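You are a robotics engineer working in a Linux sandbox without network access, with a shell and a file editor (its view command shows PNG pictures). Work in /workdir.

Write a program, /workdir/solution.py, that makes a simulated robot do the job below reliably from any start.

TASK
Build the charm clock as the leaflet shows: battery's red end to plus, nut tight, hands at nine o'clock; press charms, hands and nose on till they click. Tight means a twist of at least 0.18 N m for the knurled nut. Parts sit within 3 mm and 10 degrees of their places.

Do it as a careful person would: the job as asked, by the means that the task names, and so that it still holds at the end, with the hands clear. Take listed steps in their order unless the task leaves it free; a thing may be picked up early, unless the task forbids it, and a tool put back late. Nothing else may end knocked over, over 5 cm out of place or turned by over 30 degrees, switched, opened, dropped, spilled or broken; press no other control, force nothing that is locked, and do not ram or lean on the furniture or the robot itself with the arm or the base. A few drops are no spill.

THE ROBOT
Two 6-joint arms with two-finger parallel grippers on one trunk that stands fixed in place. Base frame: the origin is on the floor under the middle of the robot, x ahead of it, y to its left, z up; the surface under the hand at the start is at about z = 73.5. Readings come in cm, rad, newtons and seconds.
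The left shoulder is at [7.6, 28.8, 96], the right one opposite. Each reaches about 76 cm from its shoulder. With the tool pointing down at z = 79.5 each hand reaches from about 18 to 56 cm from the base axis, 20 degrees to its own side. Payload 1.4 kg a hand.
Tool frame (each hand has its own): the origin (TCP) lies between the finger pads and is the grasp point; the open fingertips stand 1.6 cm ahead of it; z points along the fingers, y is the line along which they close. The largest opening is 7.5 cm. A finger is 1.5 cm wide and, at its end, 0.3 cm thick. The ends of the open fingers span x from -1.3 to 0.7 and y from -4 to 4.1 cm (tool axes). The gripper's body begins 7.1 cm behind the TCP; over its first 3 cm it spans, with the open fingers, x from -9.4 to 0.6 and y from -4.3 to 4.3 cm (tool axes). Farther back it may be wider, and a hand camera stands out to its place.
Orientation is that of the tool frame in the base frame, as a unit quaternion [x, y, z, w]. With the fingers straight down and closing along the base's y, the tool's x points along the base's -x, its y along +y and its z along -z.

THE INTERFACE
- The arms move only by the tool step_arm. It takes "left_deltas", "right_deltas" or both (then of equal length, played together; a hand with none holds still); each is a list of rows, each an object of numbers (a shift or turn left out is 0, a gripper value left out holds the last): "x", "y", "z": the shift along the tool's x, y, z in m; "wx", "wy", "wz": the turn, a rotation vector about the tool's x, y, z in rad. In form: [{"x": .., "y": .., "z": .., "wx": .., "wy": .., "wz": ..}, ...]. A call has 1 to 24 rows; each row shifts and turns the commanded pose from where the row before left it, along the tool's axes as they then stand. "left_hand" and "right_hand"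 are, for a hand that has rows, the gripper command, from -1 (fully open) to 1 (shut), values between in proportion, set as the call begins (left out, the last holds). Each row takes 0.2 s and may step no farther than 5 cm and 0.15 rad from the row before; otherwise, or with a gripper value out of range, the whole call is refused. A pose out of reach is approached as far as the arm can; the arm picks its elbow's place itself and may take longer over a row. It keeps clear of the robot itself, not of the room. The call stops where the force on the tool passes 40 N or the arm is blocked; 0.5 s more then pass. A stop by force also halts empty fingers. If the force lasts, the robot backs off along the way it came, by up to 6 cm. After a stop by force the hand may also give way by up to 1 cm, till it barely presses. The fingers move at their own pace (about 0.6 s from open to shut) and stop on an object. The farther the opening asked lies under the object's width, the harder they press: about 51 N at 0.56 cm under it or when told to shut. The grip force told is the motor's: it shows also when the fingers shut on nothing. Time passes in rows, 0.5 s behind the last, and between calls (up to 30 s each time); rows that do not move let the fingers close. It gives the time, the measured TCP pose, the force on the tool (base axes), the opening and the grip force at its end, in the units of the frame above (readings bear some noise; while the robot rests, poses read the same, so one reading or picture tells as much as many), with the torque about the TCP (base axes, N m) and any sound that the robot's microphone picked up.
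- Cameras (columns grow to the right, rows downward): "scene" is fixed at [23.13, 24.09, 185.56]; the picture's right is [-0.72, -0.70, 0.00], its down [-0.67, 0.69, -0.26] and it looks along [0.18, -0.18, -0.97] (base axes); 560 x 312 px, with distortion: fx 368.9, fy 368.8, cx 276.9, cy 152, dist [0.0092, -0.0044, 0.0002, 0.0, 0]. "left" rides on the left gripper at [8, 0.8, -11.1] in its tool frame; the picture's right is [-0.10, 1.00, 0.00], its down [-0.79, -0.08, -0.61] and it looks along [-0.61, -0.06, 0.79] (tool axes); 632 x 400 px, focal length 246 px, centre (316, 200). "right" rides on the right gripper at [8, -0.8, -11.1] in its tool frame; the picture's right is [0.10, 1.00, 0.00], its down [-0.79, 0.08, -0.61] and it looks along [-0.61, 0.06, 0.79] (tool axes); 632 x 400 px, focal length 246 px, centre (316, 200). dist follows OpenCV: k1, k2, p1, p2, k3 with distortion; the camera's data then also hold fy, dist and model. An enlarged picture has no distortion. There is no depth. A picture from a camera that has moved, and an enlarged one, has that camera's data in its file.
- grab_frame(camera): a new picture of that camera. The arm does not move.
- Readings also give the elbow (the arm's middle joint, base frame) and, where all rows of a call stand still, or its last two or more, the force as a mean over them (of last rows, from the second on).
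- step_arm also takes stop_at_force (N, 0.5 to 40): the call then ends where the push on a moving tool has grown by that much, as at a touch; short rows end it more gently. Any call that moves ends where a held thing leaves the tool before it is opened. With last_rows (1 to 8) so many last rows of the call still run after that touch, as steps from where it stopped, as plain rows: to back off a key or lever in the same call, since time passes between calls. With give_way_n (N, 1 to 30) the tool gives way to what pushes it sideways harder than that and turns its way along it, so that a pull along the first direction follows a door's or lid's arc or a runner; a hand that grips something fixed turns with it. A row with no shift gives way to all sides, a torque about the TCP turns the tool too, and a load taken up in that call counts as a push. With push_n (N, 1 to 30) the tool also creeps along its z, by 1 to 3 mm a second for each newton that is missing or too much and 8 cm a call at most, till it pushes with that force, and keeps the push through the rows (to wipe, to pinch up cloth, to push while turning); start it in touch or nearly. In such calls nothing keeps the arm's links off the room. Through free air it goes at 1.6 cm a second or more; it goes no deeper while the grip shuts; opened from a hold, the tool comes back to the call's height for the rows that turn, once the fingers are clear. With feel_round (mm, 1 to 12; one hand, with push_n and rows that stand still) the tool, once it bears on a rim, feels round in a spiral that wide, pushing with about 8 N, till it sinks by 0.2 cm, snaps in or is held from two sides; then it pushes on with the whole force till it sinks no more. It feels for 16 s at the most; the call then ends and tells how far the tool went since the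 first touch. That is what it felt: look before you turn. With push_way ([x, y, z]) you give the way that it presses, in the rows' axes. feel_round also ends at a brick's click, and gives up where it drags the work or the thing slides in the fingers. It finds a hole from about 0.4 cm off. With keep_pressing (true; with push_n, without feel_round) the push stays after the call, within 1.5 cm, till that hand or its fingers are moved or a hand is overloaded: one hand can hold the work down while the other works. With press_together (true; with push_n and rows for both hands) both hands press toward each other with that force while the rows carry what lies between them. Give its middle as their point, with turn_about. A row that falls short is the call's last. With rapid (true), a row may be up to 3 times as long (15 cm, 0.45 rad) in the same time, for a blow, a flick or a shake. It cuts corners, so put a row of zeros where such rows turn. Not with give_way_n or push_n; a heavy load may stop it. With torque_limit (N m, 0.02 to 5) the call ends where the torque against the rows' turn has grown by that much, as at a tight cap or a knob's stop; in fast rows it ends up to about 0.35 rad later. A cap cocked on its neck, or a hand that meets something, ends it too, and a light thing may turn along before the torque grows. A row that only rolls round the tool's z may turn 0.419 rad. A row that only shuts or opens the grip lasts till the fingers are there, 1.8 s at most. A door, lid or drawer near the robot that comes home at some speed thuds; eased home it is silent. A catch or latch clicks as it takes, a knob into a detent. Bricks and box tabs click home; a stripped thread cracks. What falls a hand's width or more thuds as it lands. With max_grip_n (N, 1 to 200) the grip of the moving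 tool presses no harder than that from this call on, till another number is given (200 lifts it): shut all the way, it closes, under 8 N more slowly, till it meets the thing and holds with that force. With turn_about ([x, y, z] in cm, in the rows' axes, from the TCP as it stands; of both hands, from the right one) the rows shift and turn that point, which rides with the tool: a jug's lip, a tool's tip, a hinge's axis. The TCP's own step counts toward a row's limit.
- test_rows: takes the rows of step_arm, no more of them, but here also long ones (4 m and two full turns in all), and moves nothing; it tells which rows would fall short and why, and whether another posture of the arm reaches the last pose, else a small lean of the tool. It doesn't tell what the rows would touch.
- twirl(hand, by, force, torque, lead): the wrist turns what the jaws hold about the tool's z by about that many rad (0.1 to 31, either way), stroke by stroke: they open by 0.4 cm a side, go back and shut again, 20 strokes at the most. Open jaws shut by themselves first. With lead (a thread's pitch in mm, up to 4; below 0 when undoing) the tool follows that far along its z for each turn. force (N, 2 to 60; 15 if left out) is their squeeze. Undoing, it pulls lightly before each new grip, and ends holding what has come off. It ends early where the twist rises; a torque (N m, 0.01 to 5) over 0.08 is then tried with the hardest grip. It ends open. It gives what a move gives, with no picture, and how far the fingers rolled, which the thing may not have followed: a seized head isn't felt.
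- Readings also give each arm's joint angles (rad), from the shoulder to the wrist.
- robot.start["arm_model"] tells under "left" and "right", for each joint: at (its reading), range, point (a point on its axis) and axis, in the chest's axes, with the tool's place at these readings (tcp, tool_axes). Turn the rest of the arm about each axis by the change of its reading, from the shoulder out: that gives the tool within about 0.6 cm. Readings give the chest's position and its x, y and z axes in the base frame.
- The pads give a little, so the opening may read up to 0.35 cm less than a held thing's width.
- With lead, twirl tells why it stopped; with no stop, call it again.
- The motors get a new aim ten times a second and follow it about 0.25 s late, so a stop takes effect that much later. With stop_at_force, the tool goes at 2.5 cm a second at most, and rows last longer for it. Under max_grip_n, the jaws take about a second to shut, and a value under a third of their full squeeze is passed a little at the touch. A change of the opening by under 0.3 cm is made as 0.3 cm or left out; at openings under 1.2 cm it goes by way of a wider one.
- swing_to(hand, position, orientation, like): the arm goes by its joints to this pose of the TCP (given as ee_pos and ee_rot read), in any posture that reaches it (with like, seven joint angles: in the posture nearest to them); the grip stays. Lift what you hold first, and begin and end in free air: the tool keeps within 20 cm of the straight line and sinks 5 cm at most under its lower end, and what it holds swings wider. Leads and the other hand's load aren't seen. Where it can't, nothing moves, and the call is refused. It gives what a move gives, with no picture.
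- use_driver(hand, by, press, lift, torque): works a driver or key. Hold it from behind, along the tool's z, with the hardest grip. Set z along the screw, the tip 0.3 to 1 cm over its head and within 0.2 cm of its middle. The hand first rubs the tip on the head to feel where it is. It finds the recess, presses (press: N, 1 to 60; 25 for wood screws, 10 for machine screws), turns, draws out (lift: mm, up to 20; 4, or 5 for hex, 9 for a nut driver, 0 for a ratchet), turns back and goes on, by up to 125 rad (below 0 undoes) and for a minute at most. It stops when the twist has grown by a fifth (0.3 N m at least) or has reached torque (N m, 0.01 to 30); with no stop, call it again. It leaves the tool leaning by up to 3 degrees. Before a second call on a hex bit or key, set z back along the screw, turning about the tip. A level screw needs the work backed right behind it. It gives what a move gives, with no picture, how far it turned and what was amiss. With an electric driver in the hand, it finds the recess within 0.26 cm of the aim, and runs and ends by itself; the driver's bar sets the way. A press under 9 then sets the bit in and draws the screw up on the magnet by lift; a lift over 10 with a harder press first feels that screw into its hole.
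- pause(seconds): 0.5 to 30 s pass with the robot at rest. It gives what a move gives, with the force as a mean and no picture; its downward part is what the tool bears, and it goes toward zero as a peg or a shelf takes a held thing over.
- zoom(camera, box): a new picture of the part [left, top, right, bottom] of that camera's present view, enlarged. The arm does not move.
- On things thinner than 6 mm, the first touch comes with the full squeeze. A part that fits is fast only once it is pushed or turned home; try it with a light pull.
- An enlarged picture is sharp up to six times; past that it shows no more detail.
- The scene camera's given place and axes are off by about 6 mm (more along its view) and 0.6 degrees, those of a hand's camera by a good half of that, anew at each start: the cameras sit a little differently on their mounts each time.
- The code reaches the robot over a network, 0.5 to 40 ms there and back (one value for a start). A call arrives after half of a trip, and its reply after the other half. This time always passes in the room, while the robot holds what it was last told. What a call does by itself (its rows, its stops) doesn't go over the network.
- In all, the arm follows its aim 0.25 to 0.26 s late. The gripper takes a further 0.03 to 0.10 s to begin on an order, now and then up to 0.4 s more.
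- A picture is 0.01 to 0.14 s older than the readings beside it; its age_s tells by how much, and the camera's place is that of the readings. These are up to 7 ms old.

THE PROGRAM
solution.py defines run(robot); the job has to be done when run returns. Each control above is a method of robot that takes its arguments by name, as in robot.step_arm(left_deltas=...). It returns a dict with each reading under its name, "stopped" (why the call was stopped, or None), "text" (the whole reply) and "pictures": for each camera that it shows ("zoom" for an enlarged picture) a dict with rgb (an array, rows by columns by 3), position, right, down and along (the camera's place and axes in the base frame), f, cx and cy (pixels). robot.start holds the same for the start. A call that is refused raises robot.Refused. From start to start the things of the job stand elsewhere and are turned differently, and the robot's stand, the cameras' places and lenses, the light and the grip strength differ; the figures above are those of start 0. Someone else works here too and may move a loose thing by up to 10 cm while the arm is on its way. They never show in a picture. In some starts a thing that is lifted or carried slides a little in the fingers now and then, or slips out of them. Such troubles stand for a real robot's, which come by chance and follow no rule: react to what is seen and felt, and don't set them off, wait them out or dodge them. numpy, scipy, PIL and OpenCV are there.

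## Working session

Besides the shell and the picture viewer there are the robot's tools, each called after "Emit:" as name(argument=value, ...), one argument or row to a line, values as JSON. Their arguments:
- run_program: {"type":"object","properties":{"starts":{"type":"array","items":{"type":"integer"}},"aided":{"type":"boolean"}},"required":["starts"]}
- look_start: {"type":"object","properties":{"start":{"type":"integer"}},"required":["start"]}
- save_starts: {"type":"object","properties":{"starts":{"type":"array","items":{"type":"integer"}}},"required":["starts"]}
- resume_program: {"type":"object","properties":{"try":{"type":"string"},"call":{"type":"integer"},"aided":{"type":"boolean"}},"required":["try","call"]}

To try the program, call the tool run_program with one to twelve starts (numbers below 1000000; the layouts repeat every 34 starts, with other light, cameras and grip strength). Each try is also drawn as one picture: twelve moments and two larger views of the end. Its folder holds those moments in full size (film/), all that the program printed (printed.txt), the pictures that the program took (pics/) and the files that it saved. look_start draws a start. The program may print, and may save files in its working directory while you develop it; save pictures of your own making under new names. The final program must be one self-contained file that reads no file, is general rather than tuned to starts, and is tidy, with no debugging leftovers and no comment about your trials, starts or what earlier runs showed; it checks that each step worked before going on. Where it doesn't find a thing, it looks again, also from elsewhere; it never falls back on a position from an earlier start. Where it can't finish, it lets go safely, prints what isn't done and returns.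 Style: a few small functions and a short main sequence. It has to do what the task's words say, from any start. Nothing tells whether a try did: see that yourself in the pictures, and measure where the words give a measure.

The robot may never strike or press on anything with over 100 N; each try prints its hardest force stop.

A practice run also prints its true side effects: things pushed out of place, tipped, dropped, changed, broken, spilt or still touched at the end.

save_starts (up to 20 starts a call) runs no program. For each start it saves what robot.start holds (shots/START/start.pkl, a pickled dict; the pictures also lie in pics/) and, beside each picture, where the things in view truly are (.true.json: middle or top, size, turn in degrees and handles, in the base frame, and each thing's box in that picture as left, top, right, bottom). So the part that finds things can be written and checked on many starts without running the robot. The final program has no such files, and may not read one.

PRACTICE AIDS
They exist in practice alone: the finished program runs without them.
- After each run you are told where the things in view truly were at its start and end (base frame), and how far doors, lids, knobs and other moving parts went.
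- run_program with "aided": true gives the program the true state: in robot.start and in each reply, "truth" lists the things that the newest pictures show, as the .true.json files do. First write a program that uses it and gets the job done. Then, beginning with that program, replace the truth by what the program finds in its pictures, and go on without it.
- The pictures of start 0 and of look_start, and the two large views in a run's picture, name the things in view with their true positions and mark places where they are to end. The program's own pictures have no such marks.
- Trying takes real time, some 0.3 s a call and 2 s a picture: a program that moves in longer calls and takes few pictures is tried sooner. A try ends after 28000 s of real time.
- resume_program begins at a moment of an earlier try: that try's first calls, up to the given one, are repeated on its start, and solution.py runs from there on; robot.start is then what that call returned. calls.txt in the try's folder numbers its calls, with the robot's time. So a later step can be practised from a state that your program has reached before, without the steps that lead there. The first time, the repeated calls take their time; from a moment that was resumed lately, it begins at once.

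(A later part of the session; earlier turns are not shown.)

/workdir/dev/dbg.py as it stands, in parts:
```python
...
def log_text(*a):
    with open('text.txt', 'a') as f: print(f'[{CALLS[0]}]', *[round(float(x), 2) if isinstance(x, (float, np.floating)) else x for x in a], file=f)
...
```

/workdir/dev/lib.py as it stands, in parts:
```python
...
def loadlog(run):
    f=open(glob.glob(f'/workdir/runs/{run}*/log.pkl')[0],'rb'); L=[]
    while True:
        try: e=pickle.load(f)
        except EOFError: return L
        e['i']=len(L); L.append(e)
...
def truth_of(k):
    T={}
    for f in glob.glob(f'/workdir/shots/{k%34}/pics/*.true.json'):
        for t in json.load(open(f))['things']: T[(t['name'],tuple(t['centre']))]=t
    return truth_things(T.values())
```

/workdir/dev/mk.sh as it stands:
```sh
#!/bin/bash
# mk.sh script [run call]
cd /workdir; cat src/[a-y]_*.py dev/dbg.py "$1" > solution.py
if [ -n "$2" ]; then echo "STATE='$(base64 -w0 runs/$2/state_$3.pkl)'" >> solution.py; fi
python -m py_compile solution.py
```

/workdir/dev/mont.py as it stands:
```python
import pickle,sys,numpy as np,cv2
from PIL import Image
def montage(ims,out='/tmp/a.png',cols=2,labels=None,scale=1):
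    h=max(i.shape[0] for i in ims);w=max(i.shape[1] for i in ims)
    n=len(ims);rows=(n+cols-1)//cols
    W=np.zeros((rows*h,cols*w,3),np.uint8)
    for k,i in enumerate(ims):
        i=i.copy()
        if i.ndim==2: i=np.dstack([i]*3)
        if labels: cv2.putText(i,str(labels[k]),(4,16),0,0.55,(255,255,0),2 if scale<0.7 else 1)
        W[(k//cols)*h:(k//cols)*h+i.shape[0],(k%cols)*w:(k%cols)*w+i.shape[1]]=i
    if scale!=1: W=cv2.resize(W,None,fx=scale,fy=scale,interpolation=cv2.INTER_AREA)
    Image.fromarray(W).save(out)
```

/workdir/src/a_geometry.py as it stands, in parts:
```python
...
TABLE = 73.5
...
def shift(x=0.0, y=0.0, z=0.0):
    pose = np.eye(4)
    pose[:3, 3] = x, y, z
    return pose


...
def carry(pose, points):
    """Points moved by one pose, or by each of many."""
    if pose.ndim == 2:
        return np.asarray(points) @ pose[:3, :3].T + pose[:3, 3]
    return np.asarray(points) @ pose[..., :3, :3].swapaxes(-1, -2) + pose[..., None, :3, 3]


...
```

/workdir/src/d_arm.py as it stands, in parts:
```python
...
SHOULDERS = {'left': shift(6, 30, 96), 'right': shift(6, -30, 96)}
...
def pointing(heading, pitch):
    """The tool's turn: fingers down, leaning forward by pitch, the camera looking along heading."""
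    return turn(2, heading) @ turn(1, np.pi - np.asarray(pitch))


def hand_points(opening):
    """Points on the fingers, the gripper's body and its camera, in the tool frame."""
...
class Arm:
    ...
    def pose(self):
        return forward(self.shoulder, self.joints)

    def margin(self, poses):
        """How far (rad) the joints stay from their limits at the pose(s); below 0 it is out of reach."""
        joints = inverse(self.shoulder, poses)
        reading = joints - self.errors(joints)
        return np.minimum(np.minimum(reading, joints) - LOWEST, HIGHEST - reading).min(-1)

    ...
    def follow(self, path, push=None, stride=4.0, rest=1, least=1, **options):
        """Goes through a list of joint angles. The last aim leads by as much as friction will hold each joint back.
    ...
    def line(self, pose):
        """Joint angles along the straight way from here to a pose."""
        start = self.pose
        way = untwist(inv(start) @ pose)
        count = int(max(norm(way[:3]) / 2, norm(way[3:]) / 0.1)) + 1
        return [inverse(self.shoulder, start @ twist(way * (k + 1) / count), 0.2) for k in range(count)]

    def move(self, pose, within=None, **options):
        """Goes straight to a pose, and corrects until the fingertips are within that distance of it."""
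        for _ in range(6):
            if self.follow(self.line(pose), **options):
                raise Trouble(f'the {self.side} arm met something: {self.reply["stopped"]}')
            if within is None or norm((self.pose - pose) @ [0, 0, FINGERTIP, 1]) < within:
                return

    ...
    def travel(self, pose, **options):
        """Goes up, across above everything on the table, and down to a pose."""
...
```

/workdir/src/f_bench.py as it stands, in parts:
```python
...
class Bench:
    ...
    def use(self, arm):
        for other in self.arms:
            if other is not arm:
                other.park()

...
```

```bash
cd /workdir; cut -c1-210 runs/025_start2/text.txt | sed -e 's/  */ /g' | head -60
```

```text
[334] clock 0.86 [ 0. 0.39 0.02 0. -0.12 -0.5 ] z 0.02
[335] open [('bear fac', -90.0), ('knurled ', 72.0)]
[337] gripped [-0.13 -0.05 0.7 ] yaw 75.38 F [-1.4, 0.6, 2.5] T [0.13, 0.02, -0.04] w 2.38 59.9 lag [ 6. 11. 6. -6. -6. 4.] None
[338] pressed [-0.22 0.02 0.5 ] yaw 75.27 F [0.4, -0.6, 9.4] T [0.09, -0.07, -0.02] w 2.38 59.5 lag [ 6. 5. 8. -7. -6. 6.] None
[339] turn [-0.17 0. 0.46] yaw 69.26 F [-2.8, 0.3, 9.0] T [0.01, -0.08, 0.22] w 2.38 60.4 lag [ 4. 11. -7. -17. 7. -27.] None
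[340] t [('bear fac', -90.0), ('knurled ', 70.0)]
[341] turn [-0.17 -0.05 0.47] yaw 62.92 F [-1.9, 0.0, 8.6] T [0.01, 0.1, 0.29] w 2.38 59.9 lag [ 2. 10. -3. -31. 10. -39.] None
[342] t [('bear fac', -90.0), ('knurled ', 64.0)]
[343] turn [-0.16 -0.01 0.47] yaw 56.5 F [-1.2, 0.3, 10.3] T [0.03, 0.07, 0.41] w 2.38 60.0 lag [ -2. 8. -1. -22. 9. -49.] None
[344] t [('bear fac', -90.0), ('knurled ', 58.0)]
[345] turn [-0.18 -0.02 0.48] yaw 50.22 F [-1.4, 0.4, 7.6] T [0.08, -0.01, 0.48] w 2.38 59.7 lag [ -9. 9. -3. -22. -8. -61.] None
[346] t [('bear fac', -90.0), ('knurled ', 52.0)]
[347] turn [-0.18 -0.04 0.47] yaw 43.69 F [-0.8, 0.7, 8.2] T [0.07, 0.12, 0.59] w 2.38 59.7 lag [-13. 7. 0. -25. -6. -68.] None
[348] t [('bear fac', -91.0), ('knurled ', 47.0)]
[349] turn [-0.19 -0.03 0.46] yaw 37.43 F [-1.3, 1.4, 8.6] T [-0.12, 0.05, 0.69] w 2.41 59.8 lag [-16. 6. 3. -29. -8. -81.] None
[350] t [('bear fac', -91.0), ('knurled ', 42.0)]
[351] turn [-0.27 -0.09 0.42] yaw 28.92 F [0.0, 0.3, 9.1] T [-0.02, 0.09, 0.53] w 2.45 60.4 lag [-17. 6. 1. -23. -12. -58.] None
[352] t [('bear fac', -91.0), ('knurled ', 42.0)]
[353] turn [-0.35 -0.1 0.36] yaw 20.78 F [-0.9, 1.9, 8.0] T [-0.04, -0.02, 0.35] w 2.48 60.2 lag [-15. 1. 10. -29. -18. -41.] None
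[354] t [('bear fac', -91.0), ('knurled ', 42.0)]
[355] turn [-0.36 -0.08 0.4 ] yaw 12.41 F [2.3, -1.3, 7.5] T [-0.06, -0.03, 0.12] w 2.41 59.4 lag [-13. -13. 16. -17. -17. -16.] None
[356] t [('bear fac', -91.0), ('knurled ', 41.0)]
[357] turn [-0.25 -0.03 0.34] yaw 6.07 F [-0.1, 1.4, 8.6] T [0.05, -0.04, 0.2] w 2.38 60.0 lag [-15. 10. -6. -21. -15. -24.] None
[358] t [('bear fac', -91.0), ('knurled ', 41.0)]
[359] turn [-0.21 -0.05 0.32] yaw 1.94 F [-0.5, 2.4, 8.3] T [-0.11, -0.01, 0.6] w 2.38 59.9 lag [-19. 7. 1. -36. -18. -72.] None
[360] t [('bear fac', -91.0), ('knurled ', 41.0)]
[361] turn [-0.24 -0.08 0.3 ] yaw -5.75 F [-0.1, 0.8, 9.7] T [0.06, 0.11, 0.56] w 2.45 60.1 lag [-21. 4. 3. -43. -21. -62.] None
[362] t [('bear fac', -92.0), ('knurled ', 40.0)]
[363] turn [-0.27 -0.09 0.26] yaw -13.82 F [-0.9, 3.2, 7.6] T [-0.03, 0.02, 0.42] w 2.48 60.4 lag [-21. 5. -3. -49. -26. -46.] None
[364] t [('bear fac', -92.0), ('knurled ', 39.0)]
[365] turn [-0.21 -0.06 0.22] yaw -22.42 F [-0.7, 2.2, 8.4] T [-0.12, 0.02, 0.18] w 2.45 60.1 lag [-17. 2. 1. -54. -14. -21.] None
[366] t [('bear fac', -92.0), ('knurled ', 39.0)]
[367] turn [-0.09 -0.08 0.24] yaw -29.81 F [-0.2, 1.2, 7.1] T [-0.01, 0.12, 0.1] w 2.38 60.0 lag [-14. -11. 7. -51. -10. -12.] None
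[368] t [('bear fac', -92.0), ('knurled ', 39.0)]
[369] turn [-0.15 -0.1 0.26] yaw -35.43 F [-0.7, 0.4, 5.7] T [-0.1, 0.02, 0.27] w 2.38 59.5 lag [-14. -14. 12. 5. -13. -35.] None
[370] t [('bear fac', -92.0), ('knurled ', 37.0)]
[371] turn [-0.13 -0.12 0.26] yaw -41.95 F [2.1, -1.4, 7.3] T [-0.05, -0.02, 0.34] w 2.38 59.9 lag [-14. -18. 20. 4. -14. -43.] None
[372] t [('bear fac', -92.0), ('knurled ', 31.0)]
[374] open [-0.54 -0.22 0.47] yaw -44.37 F [0.0, 0.8, -0.7] T [0.01, -0.03, 0.03] w 4.18 0.0 lag [-14. -11. 15. 7. -14. -27.] None
[375] end [('bear fac', -92.0), ('knurled ', 30.0)]
```

```bash
cd /workdir; tail -12 runs/025_start2/calls.txt | cut -c1-300; cat runs/025_start2/printed.txt | tail -5; ls runs/025_start2; cd dev; python - <<'E'
from lib import *
L=loadlog('025_start2')
for e in L:
    if e['kind']=='step' and e['call'] in (369,371): print(e['reply']['text'][:1500]); print(e['reply'].keys())
print([t for t in L[-1]['truth'] if 'knurled' in t['name'] or 'back' in t['name']])
E
```

```text
364 830.3 s zoom
365 831.8 s step_arm
366 831.8 s zoom
367 833.4 s step_arm
368 833.4 s zoom
369 834.9 s step_arm
370 834.9 s zoom
371 836.5 s step_arm
372 836.5 s zoom
373 838.2 s step_arm
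374 839.5 s step_arm
375 839.5 s zoom
calls.txt
film
film.png
log.pkl
pics
printed.txt
solution.py
text.txt
time: 834.9
left_ee_pos: [45.9, 3.67, 80.14]
left_ee_rot: [0.296, 0.951, -0.014, 0.083]
left_contact_force: [-0.7, 0.4, 5.7]
left_mean force: [0.46, 0.72, 5.65]
left_wrist_torque: [-0.1, 0.02, 0.27]
left_width: 2.38
left_grip_force: 59.5
left_joint angles: [0.592, 0.965, 0.0, 1.105, 0.902, 1.59, -0.014]
left_elbow: [25.68, 16.8, 111.01]
right_ee_pos: [21.31, -49.59, 97.59]
right_ee_rot: [0.484, 0.873, 0.027, -0.058]
right_contact_force: [0.2, -0.1, -0.1]
right_mean force: [-0.13, 0.08, -0.21]
right_wrist_torque: [0.02, -0.01, 0.0]
right_width: 3.67
right_grip_force: 0.1
right_joint angles: [-0.925, 0.194, 0.0, 1.658, 1.419, 1.567, 0.089]
right_elbow: [10.31, -35.7, 121.9]
left joints allow a turn about the tool's z of: [2.094, -2.094]
chest position: [0.0, -0.01, 95.99]
chest axes: [[1.0, 0.0, 0.0001], [0.0, 1.0, 0.0], [-0.0001, 0.0, 1.0]]
dict_keys(['stopped', 'text', 'time', 'left_ee_pos', 'left_ee_rot', 'left_contact_force', 'left_mean force', 'left_wrist_torque', 'left_width', 'left_grip_force', 'left_joint angles', 'left_elbow', 'right_ee_pos', 'right_ee_rot', 'right_contact_force', 'right_mean force', 'right_wrist_torque', 'right_width', 'right_grip_force', 'right_joint angles', 'right_elbow', "left joints allow a turn about the tool's z of", 'chest position', 'chest axes', 'truth'])
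time: 836.5
left_ee_pos: [45.92, 3.66, 80.15]
left_ee_rot: [0.35, 0.933, -0.016, 0.082]
left_contact_force: [2.1, -1.4, 7.3]
left_mean force: [1.9, -0.53, 7.47]
left_wrist_torque: [-0.05, -0.02, 0.34]
left_width: 2.38
left_grip_force: 59.9
left_joint angles: [0.597, 0.967, 0.0, 1.103, 0.904, 1.578, -0.122]
left_elbow: [25.59, 16.7, 110.99]
right_ee_pos: [21.31, -49.59, 97.59]
right_ee_rot: [0.484, 0.873, 0.027, -0.058]
right_contact_force: [-0.6, -0.6, 0.5]
right_mean force: [-0.12, 0.11, 0.17]
right_wrist_torque: [0.0, -0.01, 0.01]
right_width: 3.67
right_grip_force: 0.1
right_joint angles: [-0.925, 0.194, 0.0, 1.658, 1.419, 1.567, 0.089]
right_elbow: [10.31, -35.7, 121.9]
left joints allow a turn about the tool's z of: [1.92, -2.269]
chest position: [0.0, -0.01, 95.99]
chest axes: [[1.0, 0.0, 0.0001], [0.0, 1.0, 0.0], [-0.0001, 0.0, 1.0]]
dict_keys(['stopped', 'text', 'time', 'left_ee_pos', 'left_ee_rot', 'left_contact_force', 'left_mean force', 'left_wrist_torque', 'left_width', 'left_grip_force', 'left_joint angles', 'left_elbow', 'right_ee_pos', 'right_ee_rot', 'right_contact_force', 'right_mean force', 'right_wrist_torque', 'right_width', 'right_grip_force', 'right_joint angles', 'right_elbow', "left joints allow a turn about the tool's z of", 'chest position', 'chest axes', 'truth'])
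[{'name': 'knurled nut', 'centre': [46.2, 5.1, 78.7], 'size': [2.6, 2.5, 0.9], 'yaw': 30.0, 'tilt': 0, 'foot_top_z': [78.3, 79.2]}, {'name': 'clock back', 'centre': [46.2, 5.1, 77.7], 'size': [18.8, 18.8, 8.3], 'yaw': -92.0, 'tilt': 0, 'foot_top_z': [73.5, 81.8]}]
```

```bash
cd /workdir; grep -n -E "near|down|press|release|up " runs/021_start2/text.txt | sed -n 1,48p | cut -c1-150 | sed -e 's/  */ /g'; cat dev/x3.py; grep -v ">>" runs/012_start17/text.txt | sed -n '/SNAP/,$p' | cut -c1-170 | head -40
```

```text
14:[186] near [-2.19 -1.37 32.66 -0.19 0.56 -0.21] F [0.9, -1.3, 0.4] None 292.6
15:[187] down [ 0.57 0.87 29.57 0.4 0.17 0.04] F [0.3, 1.2, 0.7] None 294.3
16:[188] down [-2.09 0.52 22.77 -0.15 -0.09 0.39] F [-1.7, 0.5, -0.2] None 296.0
17:[189] down [-1.69 1.17 19.02 0.03 -0.13 0.18] F [0.4, -0.8, 1.6] None 297.7
18:[190] down [-1.16 -0. 10.58 -0.06 0.39 -0.04] F [0.7, -0.6, 1.0] None 299.4
19:[191] down [-0.39 -0.03 4.54 -0.04 0.16 0.05] F [1.3, 1.0, 2.0] None 301.1
20:[192] press 3 [ 0.02 -0.57 3.55 -0.13 0.1 0.06] F [-0.8, 1.0, 4.7] None 302.4
21:[193] release [-0.22 -0.75 4.18 -0.17 0.17 0.06] F [-1.1, 1.5, 2.0] None 303.7
37:[229] near [-1.19 -1.46 6.19 -0.21 0.05 0.17] F [-0.2, -1.2, -0.6] None 356.2
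38:[230] down [-0.51 -0.82 1.24 -0.1 0.05 0.09] F [1.0, 0.1, 3.4] None 357.9
39:[231] press 5 [-0.71 -1.05 -0.32 -0.21 0.28 -0.14] F [-1.2, 1.2, 7.8] None 359.2
40:[232] press 10 [-0.67 -1.43 -1.4 -0.31 0.32 -0.17] F [-0.5, 1.1, 11.2] None 360.5
42:[233] press 15 [-0.69 -1.48 -3.41 -0.31 0.32 -0.17] F [0.3, 1.3, 15.5] snap 361.8
43:[234] release [-0.61 -1.3 0.15 -0.17 0.26 -0.17] F [-0.4, -1.1, 2.2] None 363.9
52:[256] near [-1.34 -0.78 6.13 -0.19 -0.2 0.04] F [0.5, 0.8, -0.5] None 393.6
53:[257] down [-1.47 0.18 0.75 0.13 0.02 0.49] F [-0.6, 1.5, 2.2] None 395.4
54:[258] press 5 [-1.07 -0.15 0.05 0.14 0.01 0.58] F [-0.1, 0.6, 7.6] None 396.9
55:[259] press 10 [-1. -0.24 -0.47 0.25 0.13 0.55] F [-1.8, -0.7, 13.1] None 398.4
57:[260] press 15 [-0.38 -0.61 -1.6 0.23 0.04 0.42] F [-1.7, -0.4, 15.9] snap 399.9
58:[261] release [-1.47 0.44 -0.46 0.32 0.19 0.41] F [-0.9, 0.3, 3.4] None 402.2
73:[300] near [-2.15 -1.24 7.87 -0.24 0.04 0.05] F [-3.0, 1.6, 0.4] None 463.3
74:[301] down [-1.21 0.02 6.86 -0.24 0.06 0.36] F [-4.1, 1.5, 3.5] None 465.0
75:[303] up [-1.04 -1.45 11.14 -0.38 0.39 -0.19] F [-2.7, 1.0, 0.7] None 466.1
76:[304] down [ 1.3 0.41 8.11 0.06 -0.2 -0.23] F [1.3, -0.1, 1.3] None 467.9
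77:[305] down [ 1.27 0.6 6.64 0.09 -0.16 -0.09] F [-0.8, 0.1, 3.7] None 469.6
78:[307] up [-0.05 -1.21 13.79 -0.28 0.16 -0.1 ] F [-4.1, 1.4, -0.5] None 470.7
79:[308] down [-0.46 -1.44 7.83 -0.43 0.23 -0.14] F [1.9, -0.9, 4.1] None 472.4
80:[309] down [-0.39 -1.38 7.93 -0.43 0.23 0.06] F [1.2, -0.4, 3.0] None 474.1
81:[311] up [-0.87 -1.22 8.07 -0.4 0.07 0.01] F [1.8, -0.7, 2.1] None 475.3
82:[312] down [-0.98 -1.38 6.79 -0.34 0.04 -0.09] F [-0.7, 0.9, 3.6] None 477.0
83:[314] press 5 [-1.13 -1.26 5.16 -0.54 0.19 -0.02] F [1.1, -1.4, 9.2] None 478.5
84:[315] press 10 [-1.49 -2.11 3.46 -0.62 0.23 -0.04] F [-2.3, 0.9, 11.9] None 480.0
85:[316] press 15 [-1.7 -2.59 2.2 -0.76 0.29 -0.06] F [-0.8, 0.1, 17.0] None 481.6
86:[317] press 20 [-1.84 -3.36 0.22 -0.86 0.27 -0.05] F [0.7, -0.7, 21.9] None 483.1
87:[318] press 25 [-2.16 -4.13 -1.93 -1.31 0.46 -0.05] F [1.7, -1.1, 26.0] None 484.6
89:[319] press 30 [-0.69 -3.44 5.5 -0.54 -0.22 -0.07] F [-2.6, 1.6, 3.3] None 486.1
91:[320] release [-0.55 -2.67 6.39 -0.37 -0.23 -0.06] F [-4.0, 1.4, 2.2] None 487.2
93:[322] up [-0.36 -2.21 6.83 -0.82 -0.05 -0.06] F [-3.8, 1.4, 2.3] None 488.3
97:[325] near [-1.5 -0.88 7.73 -0.43 0.76 -0.06] F [2.5, -0.8, 5.5] None 490.0
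99:[326] down [-1.13 -1.01 6.59 -0.11 0.47 -0.33] F [2.5, -0.8, 7.2] None 491.7
101:[328] up [-1.02 -1.5 7.87 -0.06 0.36 -0.26] F [-0.6, 1.0, 0.3] None 492.9
103:[329] down [ 0.56 -0.76 5.05 -0.34 -0.51 -0.08] F [1.3, -0.2, 10.0] None 494.6
105:[330] down [ 0.44 -0.65 4.59 -0.32 -0.45 0.11] F [-1.2, 0.9, 10.6] None 496.3
107:[332] up [-0. -0.88 7.18 0.1 0.74 0.25] F [-2.6, 1.5, 2.8] None 497.4
109:[333] down [-0. -0.25 4.85 -0.12 0.2 -0.14] F [-2.2, 0.8, 7.5] None 499.2
111:[334] down [-0.31 -0.19 4.64 -0.21 -0.21 -0.14] F [-3.1, 0.9, 8.0] None 500.9
113:[336] up [ 0.09 -0.11 7.45 -0.02 0.06 -0. ] F [0.4, 0.2, 5.8] None 502.0
115:[337] down [ 0.18 -0.45 4.43 0.09 0.1 -0.06] F [-3.7, 1.6, 8.5] None 503.7
def run(robot):
    r=robot.start
    def down(r): return [float(v) for v in -Rotation.from_quat(r['left_ee_rot']).as_matrix()[2]]
    print(r['left_ee_pos'],r['time'])
    for w in (8,12,12):
        r=robot.step_arm(left_deltas=[{'x':0}]*3,push_n=12,push_way=down(r),feel_round=w)
        print(w,r['left_ee_pos'],r['time'],r['left_contact_force'],[l for l in r['text'].split('\n') if l.startswith(('the ','heard','stopped'))])
        if r['left_ee_pos'][2]<79.5: break
[83] SNAP setup
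[83] route battery 3.19 left [32. 14.] pitch 36.0 cost 4.0 width 4.9
[86] hover battery 0.7 0.45 [ 0.24 -0.04 -0.02] 0.56 z -0.04
[93] at part [ 0.21 -0.02 -0.1 ] dz -0.05
[95] gripped 4.83 4.9
[97] held battery 0.74 [ 0.03 -0.12 -0.07  0.03 -0.58  0.18] 4.83
[99] put [-0.04  0.11 -0.23] [-1.8, 0.2, 1.9]
[101] route battery 0.02 left final pitch 6.0 cost 0.01 width 1.38
[103] hover battery 0.84 0.41 [-0.17  0.02 -0.3 ] 0.66 z -0.3
[105] at part [-0.1   0.01  0.09] dz -0.08
[107] gripped 1.28 1.38
[109] held battery 0.74 [ 0.02 -0.01 -0.    0.01  0.14 -0.33] 1.28
[110] SNAP battery above
[110] above [-0.11  0.54  2.78  0.82 -0.2   0.78] F [0.1, 0.2, 0.8] w 1.28
[111] held battery 0.68 [-0.06  0.02  0.07 -0.01  0.53  0.13] 1.28
[112] base 0.83 [ 0.04 -0.07 -0.19 -0.15 -0.04  0.14]
[118] near [-0.1  -0.15  0.87 -0.18  0.08  0.05] F [-0.1, 1.3, -0.6] w 1.28
[119] felt [-0.02 -0.03 -0.24 -0.77  0.49  0.27] F [0.2, 0.4, 0.6] w 1.28
[123] SNAP battery in
[123] route dial 0.06 left final pitch 6.0 cost 0.01 width 4.56
[125] hover dial 0.94 0.29 [-0.    0.1  -0.11] 0.0 z -0.15
[128] at part [-0.02 -0.02  0.06] dz -0.06
[130] gripped 4.43 4.56
[132] held dial 0.93 [-0.01  0.01  0.1   0.   -0.06  0.07] 4.43
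[133] above [-0.29  0.21  6.33  0.5   0.22  0.45] F [-4.3, 2.7, -3.0] w 4.43
[134] held dial 0.92 [-0.01  0.    0.    0.02  0.02  0.01] 4.43
[134] SNAP dial above
```

```bash
cd /workdir/dev; python - <<'E'
from lib import *
for k in range(20):
    T=truth_of(k); out=[]
    for t in T:
        r=min(norm(t.pose[:2,3]-SHOULDERS[s][:2,3]) for s in SHOULDERS)
        if r>60 or t.pose[0,3]<22: out.append(f'{t.name} r={r:.1f} ({t.pose[0,3]:.0f},{t.pose[1,3]:.0f})')
    print(k,len(T),'; '.join(out))
E
```

```text
0 16 
1 16 battery r=64.5 (70,22); nut r=65.5 (69,12); hour hand r=63.9 (65,-6)
2 16 nut r=63.0 (65,-7)
3 16 hour hand r=63.8 (67,-11)
4 16 nut r=61.9 (64,8)
5 16 battery r=64.2 (70,21); nut r=62.9 (64,7); hour hand r=61.9 (65,-10)
6 16 nut r=67.7 (68,2); blue bear r=31.9 (22,-2); green bear r=63.5 (62,1); hour hand r=61.2 (61,-4)
7 16 nut r=62.1 (62,4)
8 16 nut r=66.0 (68,-6); green bear r=60.8 (61,-4)
9 16 battery r=60.7 (66,18); nut r=64.5 (64,-1); hour hand r=63.6 (67,-11)
10 16 star r=62.8 (62,-2); green bear r=60.7 (62,7)
11 16 nut r=63.5 (63,-1); star r=19.0 (18,-16); hour hand r=61.0 (66,-20)
12 16 green bear r=63.0 (62,2); hour hand r=60.5 (62,-7)
13 16 battery r=61.5 (68,32); nut r=61.7 (67,24); star r=67.0 (66,-1); green bear r=67.0 (71,13)
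14 16 battery r=64.0 (64,3); nut r=64.1 (64,-2)
15 16 nut r=62.0 (66,15); heart r=62.6 (61,-1)
16 16 nut r=64.4 (64,-1); hour hand r=61.5 (65,-12)
17 16 battery r=62.5 (66,14); nut r=65.0 (65,4); green bear r=63.7 (65,-6); hour hand r=63.1 (67,-14)
18 16 nut r=63.8 (63,1); hour hand r=64.4 (65,-5)
19 16 battery r=61.3 (66,16); star r=63.6 (62,-0)
```

```bash
cd /workdir; cat > dev/x11.py <<'E'
def main(bench,extra):
    arm=bench.arms[0]; bench.use(arm)
    for p,r in ((54,66),(60,68),(70,70)):
        h=0.3; P=shift(6+r*np.cos(h),30+r*np.sin(h),TABLE+9)@pointing(h,np.radians(p))
        log_text('margin',arm.margin(P))
        arm.travel(P,opening=3)
        for k in range(30):
            low=carry(arm.pose,hand_points(3))[:,2].min()-TABLE
            arm.follow(arm.line(shift(z=-(low-0.5) if low>1.2 else -0.35)@arm.pose),least=3,rest=2)
            pts=carry(arm.pose,hand_points(3)); F=arm.reply['left_contact_force']
            log_text(p,'tcp z',arm.pose[2,3]-TABLE,'pitch',np.degrees(np.arcsin(-arm.pose[2,0])),'housing',pts[:12,2].min()-TABLE,'tip',pts[16:,2].min()-TABLE,F,arm.reply['left_wrist_torque'])
            if F[2]>6 or pts[16:,2].min()-TABLE<0.2: break
        arm.move(shift(z=5)@arm.pose)
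E
dev/mk.sh dev/x11.py 012_start2 90
```

```text
(no output)
```

Emit:
resume_program(
  try="012_start2",
  call=90,
)

```text
start 2: the program ran to its end; ended at 210 s after 28 calls; force stops 0; side effects: none; picture: runs/026_start2/film.png
truly, at the start (base frame, cm): bear face dial middle [37.5, 33.0, 74.3], turned 82.0 degrees; clock battery middle [60.6, 19.0, 74.2], turned -11.0 degrees; knurled nut middle [64.6, -6.8, 73.9], turned -180.0 degrees; red bear charm middle [41.1, -27.7, 74.0], turned 65.0 degrees; pink heart charm middle [30.1, -0.5, 74.0], turned -112.0 degrees; gold star charm middle [45.1, -21.8, 74.0], turned 161.0 degrees; yellow bear charm middle [35.8, -40.2, 74.0], turned 141.0 degrees; gold star charm middle [42.0, -38.7, 74.0], turned 84.0 degrees; pink heart charm middle [55.1, -26.3, 74.0], turned -85.0 degrees; blue bear charm middle [33.2, -11.7, 74.0], turned 18.0 degrees; pink heart charm middle [38.9, -20.2, 74.0], turned -99.0 degrees; gold star charm middle [28.9, -25.9, 74.0], turned 68.0 degrees; green bear charm middle [52.7, -12.2, 74.0], turned -88.0 degrees; gold star charm middle [51.8, -36.5, 74.0], turned -98.0 degrees; pink heart charm middle [38.5, -9.2, 74.0], turned -123.0 degrees; hour hand middle [52.4, -21.5, 73.9], turned 176.0 degrees
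truly, at the end (base frame, cm): bear face dial middle [37.5, 33.0, 74.3], turned 82.0 degrees; clock battery middle [60.6, 19.0, 74.2], turned -11.0 degrees; knurled nut middle [64.6, -6.8, 73.9], turned -180.0 degrees; red bear charm middle [41.1, -27.7, 74.0], turned 65.0 degrees; pink heart charm middle [30.1, -0.5, 74.0], turned -112.0 degrees; yellow bear charm middle [35.8, -40.2, 74.0], turned 141.0 degrees; gold star charm middle [42.0, -38.7, 74.0], turned 84.0 degrees; pink heart charm middle [55.1, -26.3, 74.0], turned -85.0 degrees; blue bear charm middle [33.2, -11.7, 74.0], turned 18.0 degrees; pink heart charm middle [38.9, -20.2, 74.0], turned -99.0 degrees; gold star charm middle [28.9, -25.9, 74.0], turned 68.0 degrees; green bear charm middle [52.7, -12.2, 74.0], turned -88.0 degrees; gold star charm middle [51.8, -36.5, 74.0], turned -98.0 degrees; hour hand middle [52.4, -21.5, 73.9], turned 176.0 degrees; minute hand middle [62.4, -29.4, 73.9], turned -109.0 degrees; nose cap middle [64.1, -13.5, 74.2], turned 155.0 degrees
```

```bash
cd /workdir; cut -c1-210 runs/026_start2/text.txt | sed -e 's/  */ /g' | head -70
```

```text
[91] margin 0.8
[93] 54 tcp z 3.41 pitch 54.42 housing 1.04 tip 2.07 [-1.8, 0.0, 0.5] [-0.01, 0.03, -0.04]
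[94] 54 tcp z 3.25 pitch 54.74 housing 0.8 tip 1.92 [-1.1, -0.7, 1.9] [-0.05, 0.02, 0.0]
[95] 54 tcp z 2.72 pitch 54.48 housing 0.34 tip 1.39 [-1.8, -0.2, 0.8] [-0.04, -0.01, -0.03]
[96] 54 tcp z 2.23 pitch 54.32 housing -0.11 tip 0.89 [-2.4, -0.7, 1.1] [0.01, 0.02, 0.01]
[97] 54 tcp z 1.65 pitch 54.23 housing -0.67 tip 0.31 [-2.1, -1.2, 1.5] [-0.03, 0.03, 0.02]
[98] 54 tcp z 1.31 pitch 54.17 housing -0.99 tip -0.03 [-2.0, -0.9, 0.8] [-0.04, 0.05, 0.01]
[99] margin 0.79
[101] 60 tcp z 3.95 pitch 60.08 housing 0.19 tip 2.71 [-1.4, -0.7, 0.8] [-0.04, 0.02, 0.03]
[102] 60 tcp z 3.37 pitch 59.93 housing -0.35 tip 2.13 [-2.3, -0.3, 0.4] [-0.04, 0.02, 0.0]
[103] 60 tcp z 3.04 pitch 59.94 housing -0.69 tip 1.8 [-1.8, -0.5, 0.8] [-0.01, 0.01, 0.02]
[104] 60 tcp z 2.63 pitch 60.09 housing -1.13 tip 1.4 [-2.4, -1.5, 0.0] [-0.05, 0.01, -0.02]
[105] 60 tcp z 2.52 pitch 60.18 housing -1.26 tip 1.29 [-2.9, -0.2, 3.8] [-0.08, 0.28, -0.04]
[106] 60 tcp z 2.58 pitch 60.5 housing -1.28 tip 1.35 [-3.3, -0.7, 2.9] [-0.11, 0.36, -0.01]
[107] 60 tcp z 2.58 pitch 60.5 housing -1.28 tip 1.35 [-3.8, -1.3, 5.0] [-0.24, 0.72, 0.0]
[108] 60 tcp z 2.56 pitch 60.51 housing -1.3 tip 1.33 [-4.3, -1.2, 6.1] [-0.31, 0.92, 0.0]
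[109] margin 0.83
[111] 70 tcp z 5.93 pitch 68.88 housing 0.09 tip 4.85 [0.0, -0.2, 1.0] [-0.05, 0.07, 0.0]
[112] 70 tcp z 5.16 pitch 68.46 housing -0.59 tip 4.07 [-1.5, -1.2, 0.7] [-0.03, 0.06, 0.02]
[113] 70 tcp z 4.9 pitch 68.87 housing -0.94 tip 3.82 [-2.1, -1.4, 0.8] [0.02, 0.07, -0.02]
[114] 70 tcp z 5.01 pitch 69.3 housing -0.93 tip 3.94 [-2.7, -0.2, 2.4] [-0.12, 0.38, -0.05]
[115] 70 tcp z 5.03 pitch 69.55 housing -0.97 tip 3.96 [-4.4, -0.9, 4.6] [-0.19, 0.66, -0.05]
[116] 70 tcp z 5.07 pitch 69.88 housing -1.01 tip 4.0 [-4.2, -1.2, 5.7] [-0.25, 0.84, -0.04]
[117] 70 tcp z 5.08 pitch 70.02 housing -1.03 tip 4.02 [-4.9, -1.8, 6.3] [-0.35, 1.16, -0.02]
```

```bash
cd /workdir; grep -h -o "heard[^|]*" runs/*/text.txt runs/*/printed.txt | sort | uniq -c | head; cd dev; python - <<'E'
from lib import *
import collections
c=collections.Counter()
for r in sorted(glob.glob('/workdir/runs/0[12]*')):
    try: L=loadlog(r.split('/')[-1])
    except Exception: continue
    for e in L:
        if e['kind']=='step':
            if e['reply'].get('heard'): c[repr(e['reply']['heard']),r[-10:]]+=1
            if e['reply']['stopped']: c[re.sub(r'[\d.]+','#',e['reply']['stopped'])[:150]]+=1
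for k,v in c.items(): print(v,k)
E
```

```text
      2 heard: snap
      2 heard: snap 
1 ("'snap'", '12_start17')
3 stopped in row # (left hand): it sank and bears again, or is held from two sides; the commanded pose is now the measured one
1 ("'snap'", '012_start2')
3 the grip shut on nothing
3 stopped in row # (left hand): the held thing left the tool; the commanded pose is now the measured one
2 ("'snap'", '021_start2')
9 stopped in row # (left hand): the arm was blocked; the commanded pose is now the measured one
```

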